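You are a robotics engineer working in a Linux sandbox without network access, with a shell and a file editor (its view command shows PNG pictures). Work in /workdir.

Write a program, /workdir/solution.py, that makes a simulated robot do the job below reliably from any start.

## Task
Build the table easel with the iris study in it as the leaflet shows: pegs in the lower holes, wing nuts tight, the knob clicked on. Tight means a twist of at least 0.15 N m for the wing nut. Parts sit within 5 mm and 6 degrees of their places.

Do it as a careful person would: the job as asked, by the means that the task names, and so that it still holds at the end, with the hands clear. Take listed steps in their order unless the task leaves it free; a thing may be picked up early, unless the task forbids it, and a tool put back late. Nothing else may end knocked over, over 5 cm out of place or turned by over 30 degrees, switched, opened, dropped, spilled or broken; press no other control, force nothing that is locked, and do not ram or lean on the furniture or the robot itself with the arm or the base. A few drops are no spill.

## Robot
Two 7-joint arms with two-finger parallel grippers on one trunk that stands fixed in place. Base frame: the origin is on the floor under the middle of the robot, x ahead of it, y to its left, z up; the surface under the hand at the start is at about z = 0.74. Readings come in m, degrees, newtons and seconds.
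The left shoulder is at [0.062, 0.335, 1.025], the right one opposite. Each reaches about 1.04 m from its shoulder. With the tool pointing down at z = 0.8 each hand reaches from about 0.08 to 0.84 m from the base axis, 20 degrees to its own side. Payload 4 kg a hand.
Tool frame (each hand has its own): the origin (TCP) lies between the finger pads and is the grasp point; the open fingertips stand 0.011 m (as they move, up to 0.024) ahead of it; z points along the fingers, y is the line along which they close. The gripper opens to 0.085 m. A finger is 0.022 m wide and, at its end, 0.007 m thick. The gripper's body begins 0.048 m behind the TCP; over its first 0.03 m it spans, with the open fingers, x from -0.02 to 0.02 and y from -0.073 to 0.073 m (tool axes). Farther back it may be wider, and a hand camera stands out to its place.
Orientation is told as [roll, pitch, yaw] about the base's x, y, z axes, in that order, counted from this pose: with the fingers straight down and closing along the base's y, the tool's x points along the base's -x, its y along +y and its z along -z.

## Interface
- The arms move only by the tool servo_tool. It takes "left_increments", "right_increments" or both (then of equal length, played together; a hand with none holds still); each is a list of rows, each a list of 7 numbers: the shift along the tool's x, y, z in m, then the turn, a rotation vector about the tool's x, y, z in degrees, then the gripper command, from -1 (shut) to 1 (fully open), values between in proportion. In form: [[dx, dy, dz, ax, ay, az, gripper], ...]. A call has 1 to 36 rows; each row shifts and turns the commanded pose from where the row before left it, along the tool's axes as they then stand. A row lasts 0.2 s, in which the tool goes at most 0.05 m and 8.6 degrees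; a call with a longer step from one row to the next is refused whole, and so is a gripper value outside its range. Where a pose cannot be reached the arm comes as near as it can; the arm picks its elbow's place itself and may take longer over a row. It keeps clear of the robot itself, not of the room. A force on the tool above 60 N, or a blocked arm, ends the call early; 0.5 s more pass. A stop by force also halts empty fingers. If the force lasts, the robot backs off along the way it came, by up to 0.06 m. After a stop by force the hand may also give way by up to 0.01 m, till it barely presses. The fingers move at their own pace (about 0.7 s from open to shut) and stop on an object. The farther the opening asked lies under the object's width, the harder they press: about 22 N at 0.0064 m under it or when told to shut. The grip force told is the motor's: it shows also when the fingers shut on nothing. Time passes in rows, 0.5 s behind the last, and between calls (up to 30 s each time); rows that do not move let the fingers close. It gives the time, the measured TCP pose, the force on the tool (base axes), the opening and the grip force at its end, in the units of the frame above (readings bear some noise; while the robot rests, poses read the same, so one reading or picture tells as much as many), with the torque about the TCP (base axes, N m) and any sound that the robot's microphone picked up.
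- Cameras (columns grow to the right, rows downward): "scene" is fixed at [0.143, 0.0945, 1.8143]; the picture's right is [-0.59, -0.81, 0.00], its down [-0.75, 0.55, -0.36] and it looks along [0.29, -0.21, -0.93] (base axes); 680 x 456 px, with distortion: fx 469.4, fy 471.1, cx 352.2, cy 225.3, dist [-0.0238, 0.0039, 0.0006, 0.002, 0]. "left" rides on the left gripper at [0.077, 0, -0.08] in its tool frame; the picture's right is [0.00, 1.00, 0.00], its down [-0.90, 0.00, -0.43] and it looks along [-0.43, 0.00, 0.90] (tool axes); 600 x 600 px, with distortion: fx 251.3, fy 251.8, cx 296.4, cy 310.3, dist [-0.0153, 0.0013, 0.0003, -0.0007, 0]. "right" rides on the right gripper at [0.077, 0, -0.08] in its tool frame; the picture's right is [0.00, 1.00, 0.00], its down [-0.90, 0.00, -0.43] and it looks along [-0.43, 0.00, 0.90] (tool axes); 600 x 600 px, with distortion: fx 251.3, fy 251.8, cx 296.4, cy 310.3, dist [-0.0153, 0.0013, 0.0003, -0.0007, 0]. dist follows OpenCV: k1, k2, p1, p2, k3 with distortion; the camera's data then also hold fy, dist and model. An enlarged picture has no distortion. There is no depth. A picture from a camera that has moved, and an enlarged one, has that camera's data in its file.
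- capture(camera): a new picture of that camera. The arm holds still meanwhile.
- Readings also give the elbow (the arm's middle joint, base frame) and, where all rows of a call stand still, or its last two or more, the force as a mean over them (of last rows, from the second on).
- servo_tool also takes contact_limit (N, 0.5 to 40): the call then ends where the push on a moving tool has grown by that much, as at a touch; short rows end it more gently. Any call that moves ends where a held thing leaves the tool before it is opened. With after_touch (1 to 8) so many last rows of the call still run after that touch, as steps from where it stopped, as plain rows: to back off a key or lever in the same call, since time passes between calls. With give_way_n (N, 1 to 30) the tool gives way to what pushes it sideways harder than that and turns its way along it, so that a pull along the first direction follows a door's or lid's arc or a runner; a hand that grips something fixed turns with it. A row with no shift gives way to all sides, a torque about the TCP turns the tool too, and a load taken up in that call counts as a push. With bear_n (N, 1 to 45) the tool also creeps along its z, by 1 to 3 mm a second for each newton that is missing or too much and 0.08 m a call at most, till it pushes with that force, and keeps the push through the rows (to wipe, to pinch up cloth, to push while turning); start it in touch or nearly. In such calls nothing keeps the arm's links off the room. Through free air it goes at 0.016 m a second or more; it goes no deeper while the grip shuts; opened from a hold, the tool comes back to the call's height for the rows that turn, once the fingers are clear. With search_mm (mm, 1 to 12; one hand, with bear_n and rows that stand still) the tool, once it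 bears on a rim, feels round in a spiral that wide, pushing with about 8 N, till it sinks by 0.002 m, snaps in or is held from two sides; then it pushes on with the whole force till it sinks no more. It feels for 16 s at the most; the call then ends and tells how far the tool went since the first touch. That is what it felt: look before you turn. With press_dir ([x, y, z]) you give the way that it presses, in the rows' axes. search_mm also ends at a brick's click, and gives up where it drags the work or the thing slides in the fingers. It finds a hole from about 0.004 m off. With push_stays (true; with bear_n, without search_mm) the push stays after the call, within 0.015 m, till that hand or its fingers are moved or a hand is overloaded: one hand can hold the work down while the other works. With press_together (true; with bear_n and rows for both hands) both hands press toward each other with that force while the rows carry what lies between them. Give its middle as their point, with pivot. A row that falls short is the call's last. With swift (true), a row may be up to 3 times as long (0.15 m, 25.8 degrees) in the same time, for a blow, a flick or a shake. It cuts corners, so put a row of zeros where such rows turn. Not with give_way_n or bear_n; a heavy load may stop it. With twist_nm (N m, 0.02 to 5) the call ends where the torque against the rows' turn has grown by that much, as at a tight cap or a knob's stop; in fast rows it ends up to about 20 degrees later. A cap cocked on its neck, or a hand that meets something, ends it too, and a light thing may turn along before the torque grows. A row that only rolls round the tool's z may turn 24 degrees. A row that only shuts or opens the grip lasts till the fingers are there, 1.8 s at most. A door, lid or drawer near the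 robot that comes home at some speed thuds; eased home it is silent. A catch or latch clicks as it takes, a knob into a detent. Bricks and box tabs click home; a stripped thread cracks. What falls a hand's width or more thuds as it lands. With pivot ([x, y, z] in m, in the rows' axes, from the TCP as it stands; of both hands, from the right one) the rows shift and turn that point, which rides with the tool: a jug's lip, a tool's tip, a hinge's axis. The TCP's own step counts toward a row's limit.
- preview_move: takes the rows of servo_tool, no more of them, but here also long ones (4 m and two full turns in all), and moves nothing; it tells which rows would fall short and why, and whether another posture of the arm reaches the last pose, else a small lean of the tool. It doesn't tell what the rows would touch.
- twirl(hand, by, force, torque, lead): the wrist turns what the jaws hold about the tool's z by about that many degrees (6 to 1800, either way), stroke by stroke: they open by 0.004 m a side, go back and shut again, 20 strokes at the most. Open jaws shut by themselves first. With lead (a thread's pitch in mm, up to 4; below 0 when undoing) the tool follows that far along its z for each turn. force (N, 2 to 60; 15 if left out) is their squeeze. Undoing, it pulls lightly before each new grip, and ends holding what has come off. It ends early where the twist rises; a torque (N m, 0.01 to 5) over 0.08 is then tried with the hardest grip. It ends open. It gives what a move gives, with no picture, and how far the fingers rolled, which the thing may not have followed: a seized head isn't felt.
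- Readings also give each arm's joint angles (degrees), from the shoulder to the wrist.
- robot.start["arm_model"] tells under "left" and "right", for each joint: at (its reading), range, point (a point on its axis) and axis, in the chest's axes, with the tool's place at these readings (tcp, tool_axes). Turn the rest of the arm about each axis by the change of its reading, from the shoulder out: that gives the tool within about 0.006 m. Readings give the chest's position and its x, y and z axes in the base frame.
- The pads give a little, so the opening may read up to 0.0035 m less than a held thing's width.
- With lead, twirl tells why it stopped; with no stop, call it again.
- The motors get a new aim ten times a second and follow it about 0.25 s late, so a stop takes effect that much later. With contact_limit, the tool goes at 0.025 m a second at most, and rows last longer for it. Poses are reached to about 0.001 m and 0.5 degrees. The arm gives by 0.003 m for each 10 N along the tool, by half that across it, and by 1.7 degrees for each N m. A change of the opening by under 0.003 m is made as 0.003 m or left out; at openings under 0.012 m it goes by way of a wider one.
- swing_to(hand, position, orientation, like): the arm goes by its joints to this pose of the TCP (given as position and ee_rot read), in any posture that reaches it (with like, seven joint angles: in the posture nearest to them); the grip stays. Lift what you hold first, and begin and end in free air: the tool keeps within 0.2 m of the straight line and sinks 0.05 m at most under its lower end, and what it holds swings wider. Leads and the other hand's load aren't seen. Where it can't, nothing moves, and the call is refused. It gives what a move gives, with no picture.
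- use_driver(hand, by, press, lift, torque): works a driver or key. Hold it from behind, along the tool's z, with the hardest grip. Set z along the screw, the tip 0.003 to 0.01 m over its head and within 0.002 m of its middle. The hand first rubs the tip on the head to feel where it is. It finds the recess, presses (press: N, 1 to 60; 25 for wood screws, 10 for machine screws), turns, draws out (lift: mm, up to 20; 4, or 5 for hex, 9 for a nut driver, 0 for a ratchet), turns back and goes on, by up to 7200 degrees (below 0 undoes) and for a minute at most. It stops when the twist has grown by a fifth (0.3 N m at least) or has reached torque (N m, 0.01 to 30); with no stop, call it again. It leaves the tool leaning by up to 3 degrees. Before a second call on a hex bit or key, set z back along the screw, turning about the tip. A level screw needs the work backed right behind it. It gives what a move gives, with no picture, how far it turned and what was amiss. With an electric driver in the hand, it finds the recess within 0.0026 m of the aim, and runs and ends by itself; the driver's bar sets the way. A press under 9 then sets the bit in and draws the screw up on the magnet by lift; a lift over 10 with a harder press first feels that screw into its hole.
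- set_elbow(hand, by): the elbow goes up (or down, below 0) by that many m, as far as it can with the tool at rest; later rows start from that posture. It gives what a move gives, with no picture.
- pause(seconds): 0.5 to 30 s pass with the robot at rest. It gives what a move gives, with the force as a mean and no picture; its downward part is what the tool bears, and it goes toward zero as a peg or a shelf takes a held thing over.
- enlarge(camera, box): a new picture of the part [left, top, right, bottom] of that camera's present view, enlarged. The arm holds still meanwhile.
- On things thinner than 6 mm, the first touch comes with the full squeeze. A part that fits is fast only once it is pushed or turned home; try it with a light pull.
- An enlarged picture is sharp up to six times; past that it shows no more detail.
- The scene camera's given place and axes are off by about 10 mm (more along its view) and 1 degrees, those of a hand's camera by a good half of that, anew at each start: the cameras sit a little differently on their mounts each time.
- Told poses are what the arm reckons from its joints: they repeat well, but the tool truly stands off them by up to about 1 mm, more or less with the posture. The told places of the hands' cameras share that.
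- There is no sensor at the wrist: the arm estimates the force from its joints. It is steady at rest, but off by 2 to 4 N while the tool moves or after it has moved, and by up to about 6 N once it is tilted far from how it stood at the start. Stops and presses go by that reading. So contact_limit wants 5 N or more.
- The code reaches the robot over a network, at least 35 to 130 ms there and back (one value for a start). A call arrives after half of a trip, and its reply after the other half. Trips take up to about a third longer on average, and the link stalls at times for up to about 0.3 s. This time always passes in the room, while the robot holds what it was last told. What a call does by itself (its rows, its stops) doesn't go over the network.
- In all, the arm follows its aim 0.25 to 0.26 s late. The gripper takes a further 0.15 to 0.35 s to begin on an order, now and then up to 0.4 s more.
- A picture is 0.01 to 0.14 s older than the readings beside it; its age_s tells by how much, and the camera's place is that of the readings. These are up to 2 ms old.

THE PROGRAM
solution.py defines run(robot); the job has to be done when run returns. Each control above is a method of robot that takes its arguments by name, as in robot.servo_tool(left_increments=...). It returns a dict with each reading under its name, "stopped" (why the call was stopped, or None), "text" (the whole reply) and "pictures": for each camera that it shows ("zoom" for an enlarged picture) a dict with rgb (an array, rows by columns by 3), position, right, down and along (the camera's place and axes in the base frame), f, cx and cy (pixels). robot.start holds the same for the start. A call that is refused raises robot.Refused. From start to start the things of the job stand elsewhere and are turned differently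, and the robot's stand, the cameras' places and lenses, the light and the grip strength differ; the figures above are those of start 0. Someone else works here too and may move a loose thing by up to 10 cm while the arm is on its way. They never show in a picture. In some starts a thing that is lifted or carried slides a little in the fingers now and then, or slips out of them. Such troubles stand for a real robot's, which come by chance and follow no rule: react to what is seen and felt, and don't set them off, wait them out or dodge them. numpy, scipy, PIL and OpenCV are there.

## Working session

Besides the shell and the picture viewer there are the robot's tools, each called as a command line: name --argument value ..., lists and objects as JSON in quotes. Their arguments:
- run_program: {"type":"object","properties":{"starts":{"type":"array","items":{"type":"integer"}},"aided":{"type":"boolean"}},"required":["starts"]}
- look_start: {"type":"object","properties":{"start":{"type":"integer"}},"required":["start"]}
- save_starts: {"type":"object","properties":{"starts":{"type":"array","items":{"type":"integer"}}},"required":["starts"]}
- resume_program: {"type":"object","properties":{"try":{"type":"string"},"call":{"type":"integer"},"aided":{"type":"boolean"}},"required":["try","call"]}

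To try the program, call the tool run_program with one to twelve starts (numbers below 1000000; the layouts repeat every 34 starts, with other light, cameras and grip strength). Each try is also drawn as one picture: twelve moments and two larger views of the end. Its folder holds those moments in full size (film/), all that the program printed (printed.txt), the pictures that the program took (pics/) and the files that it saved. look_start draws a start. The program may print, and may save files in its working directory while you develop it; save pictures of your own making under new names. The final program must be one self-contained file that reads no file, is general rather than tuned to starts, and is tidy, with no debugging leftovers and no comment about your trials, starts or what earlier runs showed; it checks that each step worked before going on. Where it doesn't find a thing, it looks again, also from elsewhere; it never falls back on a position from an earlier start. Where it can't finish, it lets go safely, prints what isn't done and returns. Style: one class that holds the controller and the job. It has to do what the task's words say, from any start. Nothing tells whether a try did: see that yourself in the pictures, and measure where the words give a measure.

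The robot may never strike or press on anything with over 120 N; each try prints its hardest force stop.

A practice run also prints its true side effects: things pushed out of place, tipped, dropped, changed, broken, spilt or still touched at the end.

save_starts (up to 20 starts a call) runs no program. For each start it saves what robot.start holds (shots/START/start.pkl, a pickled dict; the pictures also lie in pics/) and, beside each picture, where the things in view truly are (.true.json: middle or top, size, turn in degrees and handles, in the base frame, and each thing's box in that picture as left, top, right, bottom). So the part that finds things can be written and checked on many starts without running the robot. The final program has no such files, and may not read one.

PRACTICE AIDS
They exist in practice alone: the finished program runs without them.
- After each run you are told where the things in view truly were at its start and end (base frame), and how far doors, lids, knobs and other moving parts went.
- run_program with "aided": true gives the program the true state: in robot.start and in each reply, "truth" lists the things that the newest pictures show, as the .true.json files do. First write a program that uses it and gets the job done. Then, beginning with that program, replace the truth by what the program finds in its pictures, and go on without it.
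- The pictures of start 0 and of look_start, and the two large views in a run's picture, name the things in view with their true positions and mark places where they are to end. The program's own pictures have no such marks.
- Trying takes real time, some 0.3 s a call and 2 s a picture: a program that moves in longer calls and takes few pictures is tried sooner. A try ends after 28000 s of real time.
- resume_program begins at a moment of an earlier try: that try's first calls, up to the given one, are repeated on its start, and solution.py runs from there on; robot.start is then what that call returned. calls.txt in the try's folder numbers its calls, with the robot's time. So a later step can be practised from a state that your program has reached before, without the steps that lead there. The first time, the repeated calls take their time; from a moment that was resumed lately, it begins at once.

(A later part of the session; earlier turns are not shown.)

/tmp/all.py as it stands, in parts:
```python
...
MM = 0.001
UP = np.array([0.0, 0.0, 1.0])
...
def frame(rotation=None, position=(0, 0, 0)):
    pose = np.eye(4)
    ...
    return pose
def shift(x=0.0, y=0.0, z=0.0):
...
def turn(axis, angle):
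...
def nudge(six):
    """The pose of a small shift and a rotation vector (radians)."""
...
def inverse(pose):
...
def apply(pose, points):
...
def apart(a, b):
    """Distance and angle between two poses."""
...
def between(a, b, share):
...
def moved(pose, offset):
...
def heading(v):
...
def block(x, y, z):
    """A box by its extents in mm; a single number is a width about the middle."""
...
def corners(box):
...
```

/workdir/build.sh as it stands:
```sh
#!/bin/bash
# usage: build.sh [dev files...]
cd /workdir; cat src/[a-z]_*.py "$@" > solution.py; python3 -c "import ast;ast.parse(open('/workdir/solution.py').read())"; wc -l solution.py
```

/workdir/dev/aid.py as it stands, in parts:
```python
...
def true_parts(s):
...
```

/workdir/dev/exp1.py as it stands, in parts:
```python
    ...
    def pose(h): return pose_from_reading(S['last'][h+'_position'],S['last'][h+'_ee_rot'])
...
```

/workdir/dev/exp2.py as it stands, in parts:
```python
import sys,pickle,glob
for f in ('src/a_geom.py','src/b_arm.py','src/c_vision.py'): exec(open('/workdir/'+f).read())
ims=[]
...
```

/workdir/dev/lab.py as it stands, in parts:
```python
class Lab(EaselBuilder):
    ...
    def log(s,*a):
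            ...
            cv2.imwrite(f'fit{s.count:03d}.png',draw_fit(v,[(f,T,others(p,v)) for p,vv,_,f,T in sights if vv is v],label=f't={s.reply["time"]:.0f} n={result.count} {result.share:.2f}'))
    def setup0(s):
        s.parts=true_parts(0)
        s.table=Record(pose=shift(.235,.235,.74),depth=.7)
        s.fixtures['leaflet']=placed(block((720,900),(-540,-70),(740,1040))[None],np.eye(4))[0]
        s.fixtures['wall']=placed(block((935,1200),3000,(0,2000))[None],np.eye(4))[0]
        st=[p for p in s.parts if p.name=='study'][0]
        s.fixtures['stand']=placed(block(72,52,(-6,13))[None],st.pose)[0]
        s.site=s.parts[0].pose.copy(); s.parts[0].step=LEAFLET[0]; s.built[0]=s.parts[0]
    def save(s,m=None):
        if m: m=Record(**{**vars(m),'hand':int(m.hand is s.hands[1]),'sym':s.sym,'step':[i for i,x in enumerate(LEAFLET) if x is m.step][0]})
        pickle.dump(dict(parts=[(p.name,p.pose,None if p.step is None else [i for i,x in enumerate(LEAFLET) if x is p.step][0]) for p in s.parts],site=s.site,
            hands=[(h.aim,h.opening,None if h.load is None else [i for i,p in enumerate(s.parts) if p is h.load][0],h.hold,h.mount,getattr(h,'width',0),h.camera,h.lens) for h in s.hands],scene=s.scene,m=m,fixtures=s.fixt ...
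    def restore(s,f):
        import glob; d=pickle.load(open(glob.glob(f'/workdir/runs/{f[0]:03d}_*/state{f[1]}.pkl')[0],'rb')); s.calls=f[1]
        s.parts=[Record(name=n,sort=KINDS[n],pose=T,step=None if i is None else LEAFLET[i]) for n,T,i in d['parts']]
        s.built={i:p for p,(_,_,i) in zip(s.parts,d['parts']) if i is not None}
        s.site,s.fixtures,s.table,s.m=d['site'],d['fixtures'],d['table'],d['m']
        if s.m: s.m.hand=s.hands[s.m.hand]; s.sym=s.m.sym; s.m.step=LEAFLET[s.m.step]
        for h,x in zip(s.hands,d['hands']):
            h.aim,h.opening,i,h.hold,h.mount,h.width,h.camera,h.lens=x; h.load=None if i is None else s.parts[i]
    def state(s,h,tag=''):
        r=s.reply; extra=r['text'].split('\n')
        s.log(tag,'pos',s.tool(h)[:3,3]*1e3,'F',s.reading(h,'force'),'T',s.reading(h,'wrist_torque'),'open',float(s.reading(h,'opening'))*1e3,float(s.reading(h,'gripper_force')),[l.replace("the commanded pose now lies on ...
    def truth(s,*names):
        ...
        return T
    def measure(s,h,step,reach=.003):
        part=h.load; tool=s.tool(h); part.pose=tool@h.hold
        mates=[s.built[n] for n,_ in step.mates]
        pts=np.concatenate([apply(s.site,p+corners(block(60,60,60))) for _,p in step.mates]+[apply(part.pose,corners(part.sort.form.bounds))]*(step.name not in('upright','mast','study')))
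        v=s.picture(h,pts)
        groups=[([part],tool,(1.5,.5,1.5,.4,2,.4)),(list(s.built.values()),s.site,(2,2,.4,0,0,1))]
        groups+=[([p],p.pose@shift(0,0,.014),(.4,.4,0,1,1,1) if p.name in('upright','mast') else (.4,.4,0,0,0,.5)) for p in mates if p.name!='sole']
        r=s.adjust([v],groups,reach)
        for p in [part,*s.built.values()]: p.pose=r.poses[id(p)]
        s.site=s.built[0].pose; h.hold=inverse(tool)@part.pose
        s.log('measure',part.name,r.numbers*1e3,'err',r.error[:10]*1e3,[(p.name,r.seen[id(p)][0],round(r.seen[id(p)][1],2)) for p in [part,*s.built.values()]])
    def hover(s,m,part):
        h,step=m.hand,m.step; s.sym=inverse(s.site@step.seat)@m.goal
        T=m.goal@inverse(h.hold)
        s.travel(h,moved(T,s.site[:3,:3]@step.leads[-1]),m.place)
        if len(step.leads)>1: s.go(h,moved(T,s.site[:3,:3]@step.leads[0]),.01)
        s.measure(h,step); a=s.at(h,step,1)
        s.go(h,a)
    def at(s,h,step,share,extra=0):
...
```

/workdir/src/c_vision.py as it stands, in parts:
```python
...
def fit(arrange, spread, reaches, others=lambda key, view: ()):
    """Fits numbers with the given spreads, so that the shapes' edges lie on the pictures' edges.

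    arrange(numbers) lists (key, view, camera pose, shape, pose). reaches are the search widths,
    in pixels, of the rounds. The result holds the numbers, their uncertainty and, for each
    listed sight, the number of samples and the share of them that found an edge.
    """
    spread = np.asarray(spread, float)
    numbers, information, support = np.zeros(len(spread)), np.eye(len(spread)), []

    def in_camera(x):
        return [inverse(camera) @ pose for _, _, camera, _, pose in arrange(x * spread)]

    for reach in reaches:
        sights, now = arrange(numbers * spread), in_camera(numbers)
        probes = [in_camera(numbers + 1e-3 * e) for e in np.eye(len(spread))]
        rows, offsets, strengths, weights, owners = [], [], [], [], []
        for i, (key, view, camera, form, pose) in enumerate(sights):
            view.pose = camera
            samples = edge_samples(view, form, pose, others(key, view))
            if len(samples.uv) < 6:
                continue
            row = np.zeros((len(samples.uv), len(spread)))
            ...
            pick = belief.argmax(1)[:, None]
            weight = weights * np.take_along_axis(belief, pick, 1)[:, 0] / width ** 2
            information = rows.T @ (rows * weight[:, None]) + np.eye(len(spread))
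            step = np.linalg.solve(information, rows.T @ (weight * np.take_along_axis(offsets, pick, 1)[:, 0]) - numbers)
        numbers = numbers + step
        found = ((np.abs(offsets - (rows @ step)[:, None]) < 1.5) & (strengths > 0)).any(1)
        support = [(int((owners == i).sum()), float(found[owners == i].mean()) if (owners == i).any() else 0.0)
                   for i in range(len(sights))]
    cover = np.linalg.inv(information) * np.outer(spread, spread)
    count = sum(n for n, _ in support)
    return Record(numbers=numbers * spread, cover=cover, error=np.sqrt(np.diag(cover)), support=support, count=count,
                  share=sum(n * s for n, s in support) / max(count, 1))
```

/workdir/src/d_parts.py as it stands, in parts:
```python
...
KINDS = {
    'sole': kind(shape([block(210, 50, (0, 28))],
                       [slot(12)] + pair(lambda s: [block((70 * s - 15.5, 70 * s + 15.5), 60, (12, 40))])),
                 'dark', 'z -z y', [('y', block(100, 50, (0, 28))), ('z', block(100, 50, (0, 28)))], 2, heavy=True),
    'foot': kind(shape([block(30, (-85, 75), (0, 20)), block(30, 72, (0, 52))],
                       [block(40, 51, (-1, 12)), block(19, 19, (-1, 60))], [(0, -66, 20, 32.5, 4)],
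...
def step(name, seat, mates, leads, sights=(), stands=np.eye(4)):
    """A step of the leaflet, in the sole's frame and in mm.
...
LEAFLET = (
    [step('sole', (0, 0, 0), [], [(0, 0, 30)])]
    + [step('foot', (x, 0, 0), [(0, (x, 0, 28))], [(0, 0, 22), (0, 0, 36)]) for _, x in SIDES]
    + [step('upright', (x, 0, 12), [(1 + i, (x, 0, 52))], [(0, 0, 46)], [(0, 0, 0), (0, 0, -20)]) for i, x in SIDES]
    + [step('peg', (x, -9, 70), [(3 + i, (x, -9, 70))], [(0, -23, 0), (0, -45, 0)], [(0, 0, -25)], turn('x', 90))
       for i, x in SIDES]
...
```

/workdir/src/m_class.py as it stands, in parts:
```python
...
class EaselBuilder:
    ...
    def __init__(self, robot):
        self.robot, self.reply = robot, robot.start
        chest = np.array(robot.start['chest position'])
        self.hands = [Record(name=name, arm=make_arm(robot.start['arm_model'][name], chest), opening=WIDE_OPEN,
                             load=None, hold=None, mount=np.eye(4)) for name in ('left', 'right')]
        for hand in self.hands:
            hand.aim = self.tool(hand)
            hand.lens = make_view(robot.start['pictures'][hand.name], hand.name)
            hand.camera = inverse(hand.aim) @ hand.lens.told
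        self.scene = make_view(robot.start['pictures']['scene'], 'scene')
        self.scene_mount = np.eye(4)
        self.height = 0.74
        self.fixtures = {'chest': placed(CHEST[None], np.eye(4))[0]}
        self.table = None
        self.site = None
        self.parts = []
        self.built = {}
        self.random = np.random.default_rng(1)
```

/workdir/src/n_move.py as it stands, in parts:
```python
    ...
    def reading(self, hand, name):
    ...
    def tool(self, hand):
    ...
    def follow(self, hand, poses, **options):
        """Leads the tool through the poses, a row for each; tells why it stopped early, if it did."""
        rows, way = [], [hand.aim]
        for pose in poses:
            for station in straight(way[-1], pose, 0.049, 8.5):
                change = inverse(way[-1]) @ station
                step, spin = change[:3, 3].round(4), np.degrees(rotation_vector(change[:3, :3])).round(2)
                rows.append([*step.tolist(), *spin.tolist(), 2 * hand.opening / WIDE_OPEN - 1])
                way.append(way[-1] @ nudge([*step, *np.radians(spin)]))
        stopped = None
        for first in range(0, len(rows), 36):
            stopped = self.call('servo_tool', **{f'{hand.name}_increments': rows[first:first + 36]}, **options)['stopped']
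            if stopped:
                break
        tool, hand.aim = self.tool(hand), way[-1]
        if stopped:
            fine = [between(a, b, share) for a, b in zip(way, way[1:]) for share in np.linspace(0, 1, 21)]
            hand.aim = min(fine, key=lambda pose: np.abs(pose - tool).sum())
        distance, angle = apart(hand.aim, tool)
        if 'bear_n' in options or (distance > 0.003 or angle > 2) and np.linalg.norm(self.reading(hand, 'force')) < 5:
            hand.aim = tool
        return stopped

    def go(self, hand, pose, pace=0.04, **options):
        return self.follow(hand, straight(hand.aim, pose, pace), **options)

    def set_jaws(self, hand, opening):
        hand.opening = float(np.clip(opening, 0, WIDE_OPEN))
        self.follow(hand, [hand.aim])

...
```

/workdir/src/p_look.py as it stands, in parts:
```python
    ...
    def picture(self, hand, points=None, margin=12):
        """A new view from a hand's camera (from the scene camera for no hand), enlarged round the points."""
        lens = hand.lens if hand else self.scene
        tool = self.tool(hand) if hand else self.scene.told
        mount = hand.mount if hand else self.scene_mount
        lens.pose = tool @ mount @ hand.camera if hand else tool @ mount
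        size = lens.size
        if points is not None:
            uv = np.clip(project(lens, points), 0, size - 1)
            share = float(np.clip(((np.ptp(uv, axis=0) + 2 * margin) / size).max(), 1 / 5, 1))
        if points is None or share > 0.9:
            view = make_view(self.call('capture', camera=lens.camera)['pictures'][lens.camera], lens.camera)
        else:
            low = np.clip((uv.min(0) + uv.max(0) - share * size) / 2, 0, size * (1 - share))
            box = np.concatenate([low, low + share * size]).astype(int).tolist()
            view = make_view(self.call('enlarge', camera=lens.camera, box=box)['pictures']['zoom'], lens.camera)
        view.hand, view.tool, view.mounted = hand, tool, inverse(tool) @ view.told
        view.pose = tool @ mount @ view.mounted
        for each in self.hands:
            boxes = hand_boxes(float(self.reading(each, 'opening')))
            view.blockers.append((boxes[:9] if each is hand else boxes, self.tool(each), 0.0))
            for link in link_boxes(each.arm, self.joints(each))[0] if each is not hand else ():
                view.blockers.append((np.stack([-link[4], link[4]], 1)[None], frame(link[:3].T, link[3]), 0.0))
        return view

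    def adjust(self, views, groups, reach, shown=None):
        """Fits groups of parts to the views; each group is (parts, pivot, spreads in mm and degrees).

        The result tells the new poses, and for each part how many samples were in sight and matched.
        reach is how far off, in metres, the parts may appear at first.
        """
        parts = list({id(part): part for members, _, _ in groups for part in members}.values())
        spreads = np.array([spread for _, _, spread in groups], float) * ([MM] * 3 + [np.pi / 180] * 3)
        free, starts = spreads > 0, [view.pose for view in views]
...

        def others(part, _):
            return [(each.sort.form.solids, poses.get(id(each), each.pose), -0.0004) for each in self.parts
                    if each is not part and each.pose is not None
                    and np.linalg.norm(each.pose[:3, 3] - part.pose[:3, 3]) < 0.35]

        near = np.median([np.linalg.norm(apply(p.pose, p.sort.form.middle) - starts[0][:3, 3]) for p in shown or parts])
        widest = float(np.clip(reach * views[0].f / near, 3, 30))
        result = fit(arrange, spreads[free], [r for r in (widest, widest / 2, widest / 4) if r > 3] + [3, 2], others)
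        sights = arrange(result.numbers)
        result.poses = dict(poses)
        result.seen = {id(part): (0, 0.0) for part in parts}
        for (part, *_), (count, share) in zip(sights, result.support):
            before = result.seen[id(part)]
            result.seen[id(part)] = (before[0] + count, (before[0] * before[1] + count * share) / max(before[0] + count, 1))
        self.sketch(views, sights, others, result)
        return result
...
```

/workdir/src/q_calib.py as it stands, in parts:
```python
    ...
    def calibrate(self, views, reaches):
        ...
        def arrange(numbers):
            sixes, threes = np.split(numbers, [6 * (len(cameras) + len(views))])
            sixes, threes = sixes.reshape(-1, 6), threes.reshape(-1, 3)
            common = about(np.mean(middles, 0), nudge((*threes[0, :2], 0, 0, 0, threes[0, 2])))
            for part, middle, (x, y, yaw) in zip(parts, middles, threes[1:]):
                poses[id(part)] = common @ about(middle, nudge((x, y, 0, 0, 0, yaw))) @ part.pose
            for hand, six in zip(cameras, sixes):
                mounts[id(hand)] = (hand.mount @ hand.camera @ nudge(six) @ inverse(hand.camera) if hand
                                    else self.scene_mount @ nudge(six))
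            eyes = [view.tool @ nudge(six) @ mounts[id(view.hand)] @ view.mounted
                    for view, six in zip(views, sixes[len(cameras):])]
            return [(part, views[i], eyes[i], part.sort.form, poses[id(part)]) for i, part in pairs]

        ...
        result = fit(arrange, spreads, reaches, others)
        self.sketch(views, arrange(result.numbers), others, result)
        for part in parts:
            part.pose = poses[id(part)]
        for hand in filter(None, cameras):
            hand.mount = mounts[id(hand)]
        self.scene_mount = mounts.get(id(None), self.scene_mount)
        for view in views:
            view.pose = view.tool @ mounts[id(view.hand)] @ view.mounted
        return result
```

```bash
cd /workdir && grep -E "off|left \[|saved|seat|stage|after|pushed" runs/019_start0/printed.txt | cut -c1-200 | head -40; python3 dev/mont.py /tmp/m.png 4 450 $(ls runs/019_start0/fit*.png | head -20)
```

```text
[281]   off [-0.01 -1.86 25.54] d [0. 0.]
[288] pushed pos [455.8 -42.9 828.9] F [-1.1 -1.4 -0.8] T [ 0.13 -0.21  0.03] open 13.6 21.2 []
[288]   left [0.19 0.32] 0.58 [ 0.21 -1.07  0.06  0.02  0.12 -0.04]
[288]   left [-0.    0.19  0.12]
[292] after peg [-0.83 -0.19  0.74] [-0.9   0.24 29.91] (16, 0.6875)
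[292] saved 172
[292] peg right seat 3.07 0.01 [ 0.   23.26 13.  ] (0.276,-0.077,0.770) tilt 0 dir -19 camup 0.0 | (0.463,-0.215,0.822) tilt 60 dir 90 camup 0.0
[321] saved 185
[321]   off [ 0.05 -0.21 22.77] d [0. 0.]
[328] pushed pos [ 449.  -214.7  822.3] F [ 0.1  2.  -4.4] T [0.41 0.01 0.16] open 13.6 21.9 ['stopped in row 4 (right hand): touch; ']
[328]   left [-0.3   0.24] 15.35 [-0.4  -0.46 -0.43  0.48 -0.15  0.25]
[329]   off [-0.31 -0.18 21.43] d [ 0.2 -0.1]
[334] pushed pos [ 464.9 -215.5  821.7] F [-3.7  1.9 -1.1] T [ 0.36 -0.24 -0.04] open 13.2 22.0 []
[334]   left [0.14 0.06] 0.13 [-0.43  0.48 -0.15  0.25 -0.51 -0.31]
[334]   left [0.27 0.42 0.2 ]
[337] after peg [-0.5  -0.42 -0.29] [ -0.89   0.81 -60.2 ] (9, 1.0)
[337] saved 200
[337] trough left seat 0.96 0.03 [14.    0.   25.22] (0.457,0.186,0.765) tilt 0 dir -2 camup 0.0 | (0.420,-0.112,0.785) tilt 0 dir -90 camup 0.0
[361] saved 211
[361]   off [-0.48  0.66 19.  ] d [0. 0.]
[369] pushed pos [ 419.7 -109.6  784.9] F [-0.1 -0.5  0. ] T [ 0.13 -0.06  0.02] open 34.0 22.0 ['stopped in row 5 (left hand): touch; ']
[369]   left [-0.19  0.15] 0.15 [ 0.03 -0.82 -0.19  0.1  -0.3   0.05]
[369]   left [-0.61  0.97  0.02]
[372] after trough [-0.24 -1.05 -0.65] [   0.72    0.56 -179.45] (238, 0.9033613445378151)
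[372] saved 221
[372] ledge right seat 2.55 0.06 [-48.08 -11.    23.4 ] (0.567,-0.490,0.763) tilt 15 dir 124 camup 0.3 | (0.475,-0.075,0.840) tilt 15 dir 90 camup 0.3
[394] saved 232
```

View /tmp/m.png

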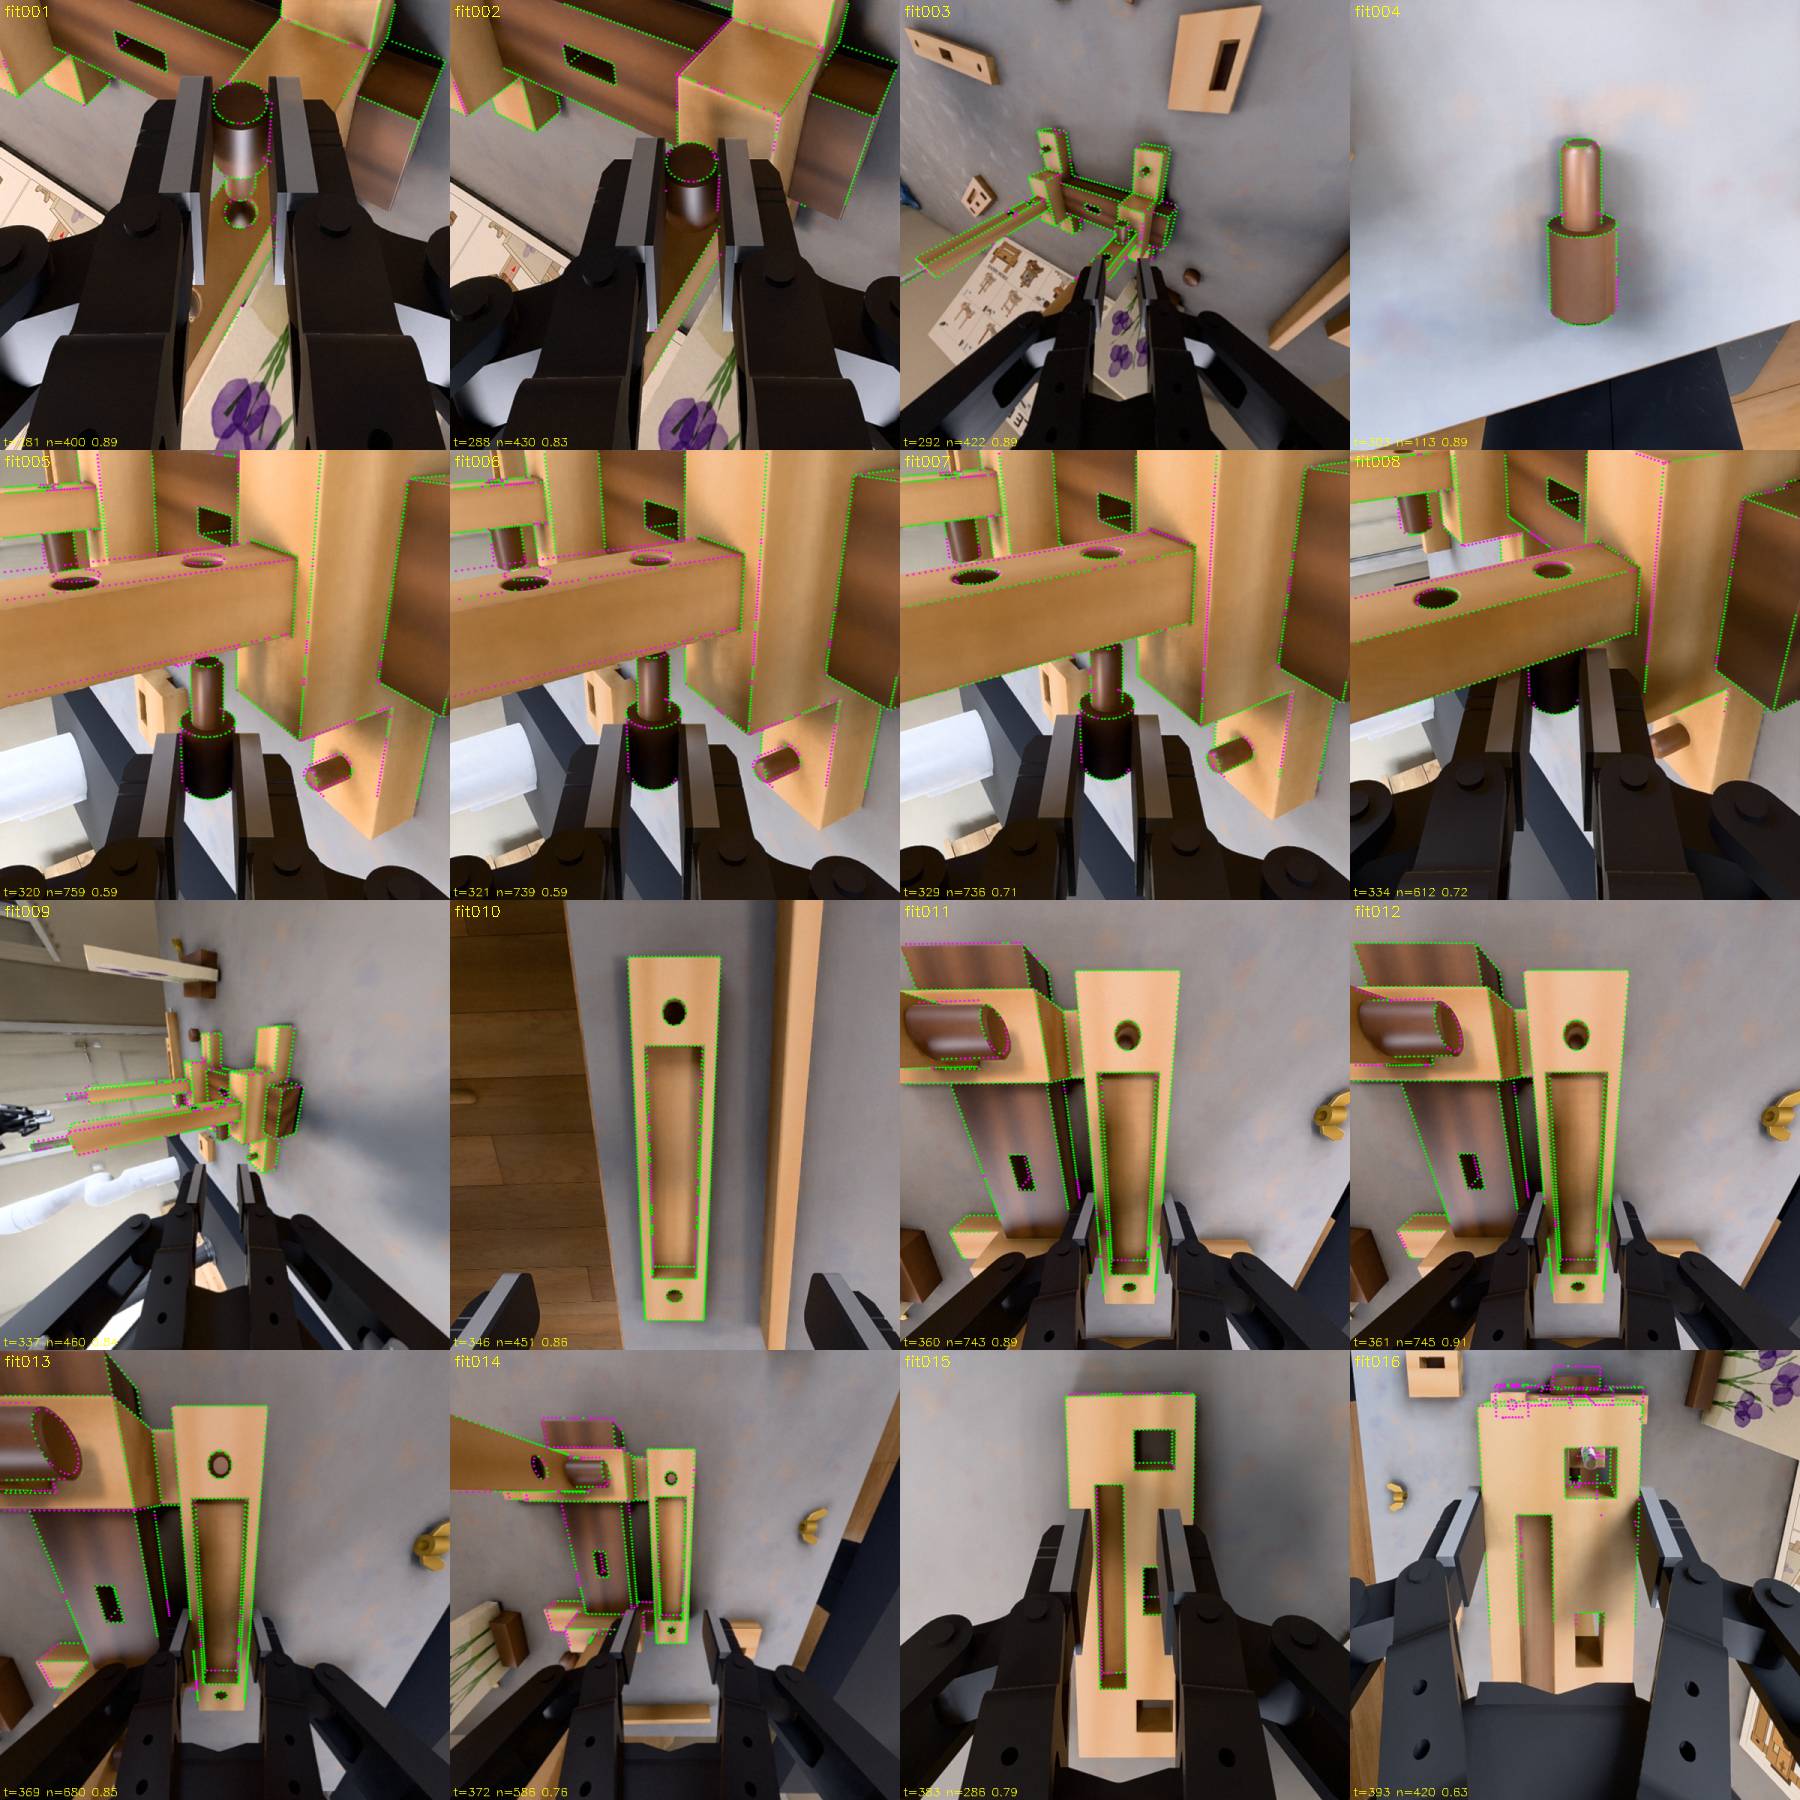

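```bash
cd /workdir && ls runs/019_start0/pics | head -12; for f in $(ls runs/019_start0/pics/*.json | head -4); do echo $f; cat $f | tr -d ' \n'; echo; done; cat start0/pics/000_left.json | tr -d ' \n'; echo; grep -n "enlarge\|capture" runs/019_start0/calls.txt | tail -5
```

```text
196_zoom.json
196_zoom.png
203_zoom.json
203_zoom.png
206_left.json
206_left.png
210_zoom.json
210_zoom.png
220_zoom.json
220_zoom.png
222_zoom.json
222_zoom.png
runs/019_start0/pics/196_zoom.json
{"position":[0.336,-0.015,0.8784],"right":[-0.0057,0.8634,-0.5045],"down":[0.7695,0.3261,0.5492],"along":[0.6386,-0.3851,-0.6662],"f":713.1,"cx":325.0,"cy":7.1,"age_s":0.036}
runs/019_start0/pics/203_zoom.json
{"position":[0.3619,-0.015,0.8806],"right":[-0.0164,0.8653,-0.5009],"down":[0.7723,0.3291,0.5434],"along":[0.6351,-0.3779,-0.6737],"f":663.1,"cx":325.9,"cy":95.6,"age_s":0.023}
runs/019_start0/pics/206_left.json
{"position":[0.3443,0.0184,0.9396],"right":[-0.0166,0.8654,-0.5007],"down":[0.7729,0.3288,0.5428],"along":[0.6343,-0.378,-0.6743],"f":251.3,"cx":296.4,"cy":310.3,"fy":251.8,"dist":[-0.0153,0.0013,0.0003,-0.0007,0],"model":"radial","age_s":0.039}
runs/019_start0/pics/210_zoom.json
{"position":[0.3483,-0.1024,0.9198],"right":[-0.3361,-0.9419,-0.0019],"down":[-0.8501,0.3025,0.4311],"along":[-0.4054,0.1465,-0.9023],"f":1253.5,"cx":296.5,"cy":376.6,"age_s":0.037}
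{"position":[0.3734,0.0884,1.1314],"right":[-0.0026,1.0,-0.0013],"down":[0.9024,0.0029,0.4309],"along":[0.4309,-0.0001,-0.9024],"f":251.3,"cx":296.4,"cy":310.3,"fy":251.8,"dist":[-0.0153,0.0013,0.0003,-0.0007,0],"model":"radial","age_s":0.026}
212:212 361.5 s enlarge
218:218 369.0 s capture
221:221 372.4 s capture
225:225 383.0 s enlarge
231:231 393.5 s enlarge
```

```bash
cd /workdir && cat > /tmp/a.py <<'E'
exec(open('/workdir/dev/load.py').read())
for s in range(34):
    P=true_parts(s); so=[p for p in P if p.name=='sole']; st=[p for p in P if p.name=='study']
    th=json.load(open(f'/workdir/shots/{s}/pics/000_scene.true.json'))
    print(s,[ (np.round(p.pose[:2,3],2).tolist(),round(heading(p.pose[:3,1]))) for p in so+st],len(P))
print(th.keys())
E
python3 /tmp/a.py; cat dev/load.py
```

```text
0 [([0.48, -0.12], 0), ([0.64, -0.02], -9)] 16
1 [([0.57, -0.09], 40), ([0.71, 0.03], 36)] 16
2 [([0.71, -0.09], -31), ([0.68, 0.07], 61)] 16
3 [([0.62, 0.01], 45), ([0.62, 0.11], 31)] 16
4 [([0.58, -0.01], 42), ([0.61, 0.1], 25)] 16
5 [([0.64, -0.03], 45), ([0.69, 0.16], 63)] 16
6 [([0.62, -0.07], 44), ([0.71, 0.06], 76)] 16
7 [([0.64, -0.05], 40), ([0.72, 0.05], 49)] 16
8 [([0.71, 0.06], 46), ([0.75, 0.13], 41)] 16
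9 [([0.71, 0.03], 46), ([0.75, 0.23], 22)] 16
10 [([0.62, -0.03], -85), ([0.65, 0.15], 33)] 16
11 [([0.7, 0.01], 52), ([0.7, 0.18], 48)] 16
12 [([0.7, -0.02], -133), ([0.67, 0.17], 59)] 16
13 [([0.62, -0.0], 9), ([0.69, 0.17], 63)] 16
14 [([0.64, -0.03], 45), ([0.72, 0.14], 41)] 16
15 [([0.58, 0.05], -45), ([0.64, 0.23], 43)] 16
16 [([0.7, 0.02], 46), ([0.69, 0.2], 32)] 16
17 [([0.5, -0.18], 86), ([0.51, -0.07], -26)] 16
18 [([0.54, 0.01], 125), ([0.64, 0.19], 57)] 16
19 [([0.69, -0.12], 62), ([0.71, 0.05], 27)] 16
20 [([0.59, 0.08], 177), ([0.68, 0.21], 35)] 16
21 [([0.66, -0.06], 42), ([0.73, 0.01], 57)] 16
22 [([0.64, -0.1], 45), ([0.65, 0.08], 58)] 16
23 [([0.67, -0.03], 36), ([0.69, 0.11], 66)] 16
24 [([0.66, -0.06], 42), ([0.76, 0.06], 50)] 16
25 [([0.64, 0.03], 50), ([0.69, 0.1], 65)] 16
26 [([0.64, -0.11], -165), ([0.66, 0.09], 44)] 16
27 [([0.64, -0.12], 46), ([0.64, -0.01], 39)] 16
28 [([0.68, -0.03], 141), ([0.7, 0.14], 64)] 16
29 [([0.64, 0.01], 137), ([0.66, 0.22], 56)] 16
30 [([0.7, 0.08], -152), ([0.71, 0.27], 16)] 16
31 [([0.6, 0.05], 42), ([0.63, 0.13], 47)] 16
32 [([0.52, -0.15], 5), ([0.63, -0.02], 20)] 16
33 [([0.62, -0.04], -165), ([0.68, 0.08], 36)] 16
dict_keys(['time_s', 'things'])
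import sys,pickle,time,glob,json
sys.path.insert(0,'/workdir/dev')
_src=''.join(open(f).read() for f in sorted(glob.glob('/workdir/src/[a-z]_*.py')))
open('/tmp/all.py','w').write(_src)
exec(compile(_src,'/tmp/all.py','exec'))
exec(open('/workdir/dev/aid.py').read())
np.set_printoptions(precision=4,suppress=True,linewidth=160)
```

```bash
cd /workdir && python3 - <<'E'
s=open('src/c_vision.py').read()
s=s.replace('''    """Fits numbers with the given spreads, so that''','''    """Fits numbers with the given spreads (or covariance), so that''')
s=s.replace('''    spread = np.asarray(spread, float)
    numbers, information''','''    spread = np.linalg.cholesky(spread) if np.ndim(spread) == 2 else np.diag(spread)
    numbers, information''')
s=s.replace("arrange(x * spread)","arrange(spread @ x)").replace("arrange(numbers * spread)","arrange(spread @ numbers)")
s=s.replace("cover = np.linalg.inv(information) * np.outer(spread, spread)","cover = spread @ np.linalg.inv(information) @ spread.T")
s=s.replace("Record(numbers=numbers * spread,","Record(numbers=spread @ numbers,")
open('src/c_vision.py','w').write(s)

s=open('src/m_class.py').read()
s=s.replace("load=None, hold=None, mount=np.eye(4))","load=None, hold=None, mount=np.eye(4), doubt=1.0, pictures=0)")
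open('src/m_class.py','w').write(s)

s=open('src/n_move.py').read()
old=s[s.index("        distance, angle = apart(hand.aim, tool)"):s.index("    def go(self")]
new='''        distance, angle = apart(hand.aim, tool)
        length = sum(np.linalg.norm(row[:3]) + np.linalg.norm(row[3:6]) * MM for row in rows)
        hand.doubt += 0.01 + (length / 0.15) ** 2 + bool(stopped)
        if 'bear_n' in options or (distance > 0.003 or angle > 2) and np.linalg.norm(self.reading(hand, 'force')) < 5:
            hand.aim, hand.doubt = tool, 1.0
        elif not options and not stopped and length > 0.0025 and distance < 0.003:
            hand.doubt /= 1 + hand.doubt
            hand.aim = between(hand.aim, tool, hand.doubt)
        return stopped

'''
s=s.replace(old,new)
s=s.replace("""        hand.aim = self.tool(hand)

    def arm_boxes""","""        hand.aim, hand.doubt = self.tool(hand), 3.0

    def arm_boxes""")
open('src/n_move.py','w').write(s)

s=open('src/p_look.py').read()
s=s.replace("""        tool = self.tool(hand) if hand else self.scene.told
        mount = hand.mount if hand else self.scene_mount
        lens.pose = tool @ mount @ hand.camera if hand else tool @ mount
""","""        mount = hand.mount if hand else self.scene_mount
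        lens.pose = (self.tool(hand) @ hand.camera if hand else lens.told) @ mount
""")
s=s.replace("""        view.hand, view.tool, view.mounted = hand, tool, inverse(tool) @ view.told
        view.pose = tool @ mount @ view.mounted
""","""        view.hand, view.pose = hand, view.told @ mount
        if hand:
            hand.pictures += 1
            hand.camera = between(hand.camera, inverse(self.tool(hand)) @ view.told, 1 / hand.pictures)
            view.tool = view.told @ inverse(hand.camera)
""")
s=s.replace("def adjust(self, views, groups, reach, shown=None):","def adjust(self, views, groups, reach, shown=None, cover=None):")
s=s.replace("result = fit(arrange, spreads[free], [r for r in (widest, widest / 2, widest / 4) if r > 3] + [3, 2], others)",
"""reaches = [r for r in (widest, widest / 2, widest / 4) if r > 3] + [3, 2]
        result = fit(arrange, spreads[free] if cover is None else cover + np.diag(spreads[free] ** 2), reaches, others)""")
open('src/p_look.py','w').write(s)

s=open('src/q_calib.py').read()
s=s.replace("""                mounts[id(hand)] = (hand.mount @ hand.camera @ nudge(six) @ inverse(hand.camera) if hand
                                    else self.scene_mount @ nudge(six))
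            eyes = [view.tool @ nudge(six) @ mounts[id(view.hand)] @ view.mounted
                    for view, six in zip(views, sixes[len(cameras):])]""","""                mounts[id(hand)] = (hand.mount if hand else self.scene_mount) @ nudge(six)
            eyes = [view.told @ nudge(six) @ mounts[id(view.hand)] for view, six in zip(views, sixes[len(cameras):])]""")
s=s.replace("view.pose = view.tool @ mounts[id(view.hand)] @ view.mounted","view.pose = view.told @ mounts[id(view.hand)]")
open('src/q_calib.py','w').write(s)

s=open('dev/lab.py').read()
s=s.replace("scene=s.scene,m=m,","scene=s.scene,m=m,new=[(h.doubt,h.pictures) for h in s.hands],")
s=s.replace("""h.load=None if i is None else s.parts[i]
""","""h.load=None if i is None else s.parts[i]
            if 'new' in d: h.doubt,h.pictures=d['new'][h is s.hands[1]]
            else: h.mount=inverse(h.camera)@h.mount@h.camera
""")
old=s[s.index("    def measure(s,h,step"):s.index("    def hover(s,m")]
new='''    PLAY={'foot':(.35,.35,.05,0,0,.5),'upright':(.5,.5,.1,.4,.4,1.5),'peg':(1,1,1,0,0,0),'trough':(.7,.7,.2,0,0,.4),'ledge':(1,1,.5,.7,.4,.5),'rail':(1.5,1.5,.2,.3,.2,.6),
          'nut':(1,1,.5,0,0,5),'mast':(.5,.5,.1,.3,.3,2),'study':(3,.6,.5,1,.3,.6),'clamp':(1.5,1.5,1,1,1,1.5),'knob':(1.5,1.5,1,0,0,0)}
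    cover=None
    def level(s,keep=.5):
        flat=frame(turn('z',heading(s.site[:3,0]))[:3,:3],(*s.site[:2,3],s.height))
        for n,p in s.built.items():
            rel=inverse(s.site)@p.pose; nom=LEAFLET[n].seat
            rel=min(rel@p.sort.alike,key=lambda T:apart(T,nom)[1])
            p.pose=flat@(between(nom,rel,keep) if p.name!='nut' else rel)
        s.site=flat; s.cover=None
    def measure(s,h,step,reach=.003,shake=.15):
        part=h.load; tool=s.tool(h); part.pose=tool@h.hold
        pts=np.concatenate([apply(s.site,p+corners(block(60,60,60))) for _,p in step.mates]+[apply(part.pose,corners(part.sort.form.bounds))]*(step.name not in('upright','mast','study')))
        v=s.picture(h,pts); tool=v.tool; part.pose=tool@h.hold
        groups=[([part],tool,(1.5,.4,1.5,.4,2,.4)),(list(s.built.values()),s.site,(1.5,1.5,.8,.15,.15,.6))]
        groups+=[([p],p.pose@shift(0,0,.02*(p.name in('upright','mast'))),s.PLAY[p.name]) for p in s.built.values() if p.name!='sole']
        if s.cover is not None: groups=[(a,b,np.array(c)*shake) for a,b,c in groups]
        t=time.process_time(); r=s.adjust([v],groups,reach,cover=s.cover); s.cover=r.cover
        for p in [part,*s.built.values()]: p.pose=r.poses[id(p)]
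        s.site=s.built[0].pose; h.hold=inverse(tool)@part.pose
        s.log('measure',part.name,r.numbers[:12]*1e3,[(p.name[:3],r.seen[id(p)][0],round(r.seen[id(p)][1],2)) for p in [part,*s.built.values()] if r.seen[id(p)][0]],'cpu',time.process_time()-t)
        s.log('   mates',[np.round(apply(inverse(part.pose@inverse(s.sym)@inverse(step.seat))@s.built[n].pose@inverse(LEAFLET[n].seat),p)/MM-p/MM,2).tolist() for n,p in step.mates])
'''
s=s.replace(old,new)
s=s.replace("""        s.measure(h,step); a=s.at(h,step,1)""","""        s.level(); s.measure(h,step); a=s.at(h,step,1)""")
open('dev/lab.py','w').write(s)
E
cat > dev/t1.py <<'E'

def run(robot):
    s=Lab(robot); s.restore((19,232)); m=s.m; h=m.hand; step=m.step
    s.level(0)
    R=s.site[:3,:3]
    for off in ((0,-55,0),(0,60,0),(0,-55,-25),(0,0,0)):
        if off[2]==0 and s.tool(h)[2,3]<s.at(h,step,1)[2,3]-.01: s.go(h,moved(h.aim,.025*UP))
        s.go(h,moved(s.at(h,step,1),R@np.array(off)*MM),.02); s.measure(h,step)
    s.go(h,s.at(h,step,119/142),.005); s.measure(h,step); s.save(m)
E
./build.sh dev/aid.py dev/lab.py dev/t1.py
```

```text
1418 solution.py
```

resume_program --try "019_start0" --call 232

```text
start 0: the program ran to its end; ended at 404 s after 11 calls; force stops 0; side effects: easel ledge is still touched; picture: runs/020_start0/film.png
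truly, at the start (base frame, m): weighted easel sole middle [0.485, -0.125, 0.754], turned -90.0 degrees; easel foot middle [0.414, 0.034, 0.766], turned 82.0 degrees; easel upright middle [0.514, 0.099, 0.749], turned -90.0 degrees; ledge peg middle [0.286, -0.081, 0.747], turned -109.0 degrees; easel foot middle [0.636, -0.227, 0.766], turned -174.0 degrees; easel upright middle [0.473, -0.322, 0.749], turned -108.0 degrees; ledge peg middle [0.331, -0.154, 0.747], turned -92.0 degrees; picture ledge middle [0.597, -0.527, 0.748], turned -55.0 degrees; top rail middle [0.325, -0.37, 0.746], turned 79.0 degrees; easel mast middle [0.487, 0.135, 0.752], turned -178.0 degrees; iris study middle [0.635, -0.021, 0.819], turned -99.0 degrees; picture clamp middle [0.386, -0.092, 0.749], turned -3.0 degrees; brush trough middle [0.468, 0.185, 0.748], turned 178.0 degrees; wing nut middle [0.553, -0.205, 0.746], turned -150.0 degrees; wing nut middle [0.286, -0.156, 0.746], turned -89.0 degrees; mast knob middle [0.42, -0.214, 0.748], turned -109.0 degrees
truly, at the end (base frame, m): weighted easel sole middle [0.486, -0.125, 0.754], turned -90.0 degrees; easel foot middle [0.477, -0.054, 0.775], turned -90.0 degrees; easel upright middle [0.474, -0.054, 0.852], turned -90.0 degrees; ledge peg middle [0.468, -0.194, 0.809], turned -57.0 degrees; easel foot middle [0.478, -0.195, 0.775], turned -90.0 degrees; easel upright middle [0.474, -0.194, 0.853], turned -90.0 degrees; ledge peg middle [0.467, -0.054, 0.808], turned -91.0 degrees; picture ledge middle [0.476, -0.121, 0.96], turned -90.0 degrees; top rail middle [0.325, -0.37, 0.746], turned 79.0 degrees; easel mast middle [0.487, 0.135, 0.752], turned -178.0 degrees; iris study middle [0.635, -0.021, 0.819], turned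 -99.0 degrees; picture clamp middle [0.34, -0.019, 0.749], turned 0.0 degrees; brush trough middle [0.417, -0.125, 0.77], turned 91.0 degrees; wing nut middle [0.699, 0.079, 0.746], turned -160.0 degrees; wing nut middle [0.286, -0.156, 0.746], turned -89.0 degrees; mast knob middle [0.559, 0.022, 0.748], turned -80.0 degrees
resumed keys ['stopped', 'text', 'time', 'chest position', 'chest axes', 'pictures', 'arm_model']
[396] measure ledge [-0.34  0.06 -0.38 -0.24  1.8   1.51  2.22  0.03 -0.07 -0.31 -0.31  6.52] [('led', 250, 0.88), ('sol', 49, 0.86), ('foo', 49, 0.78), ('upr', 68, 0.94), ('upr', 10, 1.0), ('tro', 34, 0.82)] cpu 0.13
[396]    mates [[0.62, 53.65, -141.93], [6.62, 54.87, -142.04]]
[398] measure ledge [ 0.14 -0.11 -0.02  1.05 -1.66  0.03 -0.55 -0.34  0.81 -0.36 -0.16  0.76] [('led', 254, 0.93), ('sol', 20, 0.7), ('foo', 48, 0.65), ('upr', 35, 0.77), ('tro', 97, 0.94)] cpu 0.13
[398]    mates [[-1.85, -57.18, -140.65], [4.38, -56.7, -140.92]]
[400] measure ledge [ 0.08 -0.08 -0.01  0.05 -2.28  0.27  0.25 -0.12 -0.1   0.1  -0.19  0.03] [('led', 251, 0.82), ('sol', 41, 0.71), ('foo', 41, 0.29), ('upr', 74, 0.0), ('upr', 9, 0.44), ('tro', 29, 0.66)] cpu 0.13
[400]    mates [[0.35, 48.71, -126.29], [6.59, 47.98, -126.32]]
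[402] measure ledge [ 0.08  0.03 -0.11 -0.15 -1.91  0.08  0.1   0.03 -0.    0.01 -0.16 -0.53] [('led', 249, 0.83), ('sol', 38, 0.95), ('foo', 42, 0.71), ('upr', 20, 0.3), ('tro', 15, 0.73)] cpu 0.12
[402]    mates [[-1.19, -1.27, -141.19], [5.07, -1.01, -141.58]]
[404] measure ledge [-0.21  0.03 -0.04  0.22 -3.04  0.06  0.01 -0.04  0.02  0.11 -0.34 -0.01] [('led', 251, 0.35), ('sol', 32, 0.91), ('foo', 30, 0.67), ('upr', 22, 0.23), ('tro', 19, 0.68)] cpu 0.12
[404]    mates [[0.22, -2.16, -129.03], [6.39, -2.03, -129.09]]
[404] saved 243
```

```bash
cd /workdir && python3 dev/mont.py /tmp/m.png 3 600 runs/020_start0/fit00[1-3].png
```

```text
(no output)
```

View /tmp/m.png

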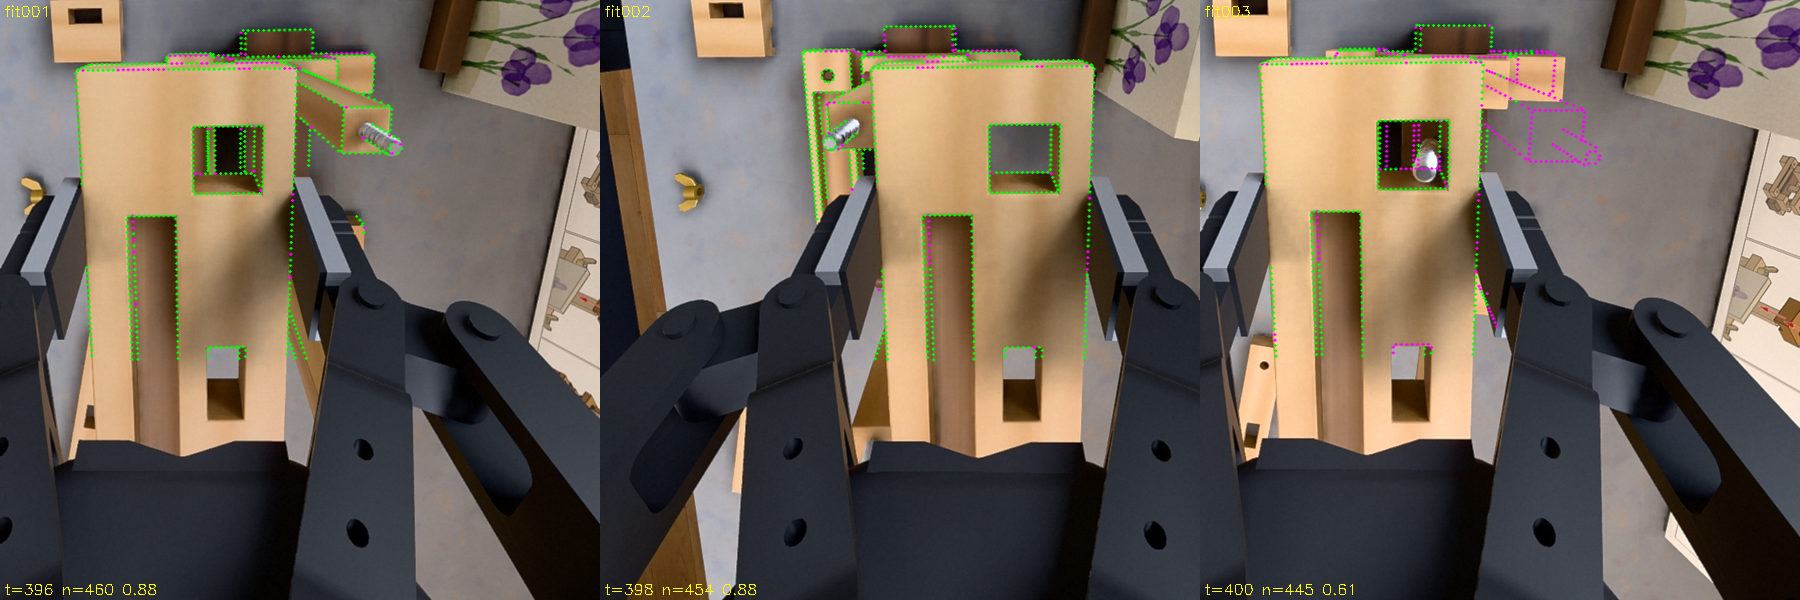

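```bash
cd /workdir && cat >> dev/aid.py <<'E'
class _P(pickle.Pickler):
    def persistent_id(s,o):
        if type(o) is Record:
            for k,v in KINDS.items():
                if o is v: return ('kind',k)
                if o is v.form: return ('form',k)
            for i,v in enumerate(LEAFLET):
                if o is v: return ('step',i)
        if o is s.owner: return ('self',0)
class _U(pickle.Unpickler):
    def persistent_load(s,p): return {'kind':lambda k:KINDS[k],'form':lambda k:KINDS[k].form,'step':lambda i:LEAFLET[i],'self':lambda _:s.owner}[p[0]](p[1])
def dump_state(owner,f,extra=None):
    d={k:v for k,v in vars(owner).items() if k not in('robot','reply')}; d['reply']={k:v for k,v in owner.reply.items() if k not in('pictures','truth')}
    for v in [d.get('scene')]+[h.lens for h in d['hands']]:
        if hasattr(v,'slopes'): del v.slopes
    with open(f,'wb') as o: p=_P(o); p.owner=owner; p.dump((d,extra))
def load_state(owner,f):
    with open(f,'rb') as o: u=_U(o); u.owner=owner; d,extra=u.load()
    vars(owner).update(d); return extra
E
python3 - <<'E'
s=open('/workdir/dev/lab.py').read()
s=s.replace("""    def setup0(s):""","""    def adjust(s,views,groups,reach,shown=None,cover=None):
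        if s.dumping: dump_state(s,f'adj{s.count+1:03d}.pkl',(views,groups,reach,shown,cover))
        return super().adjust(views,groups,reach,shown,cover)
    dumping=True
    def setup0(s):""")
open('/workdir/dev/lab.py','w').write(s)
E
cat > dev/t1.py <<'E'

def run(robot):
    s=Lab(robot); s.restore((19,232)); m=s.m; h=m.hand; step=m.step
    s.level(0)
    R=s.site[:3,:3]; T=s.at(h,step,1)
    for off in ((0,-55,0),(0,60,0),(90,-55,0),(-90,-55,0),(0,-100,0),(0,100,0)):
        s.go(h,moved(T,R@np.array(off)*MM),.02); s.level(0); s.measure(h,step)
E
./build.sh dev/aid.py dev/lab.py dev/t1.py
```

```text
1439 solution.py
```

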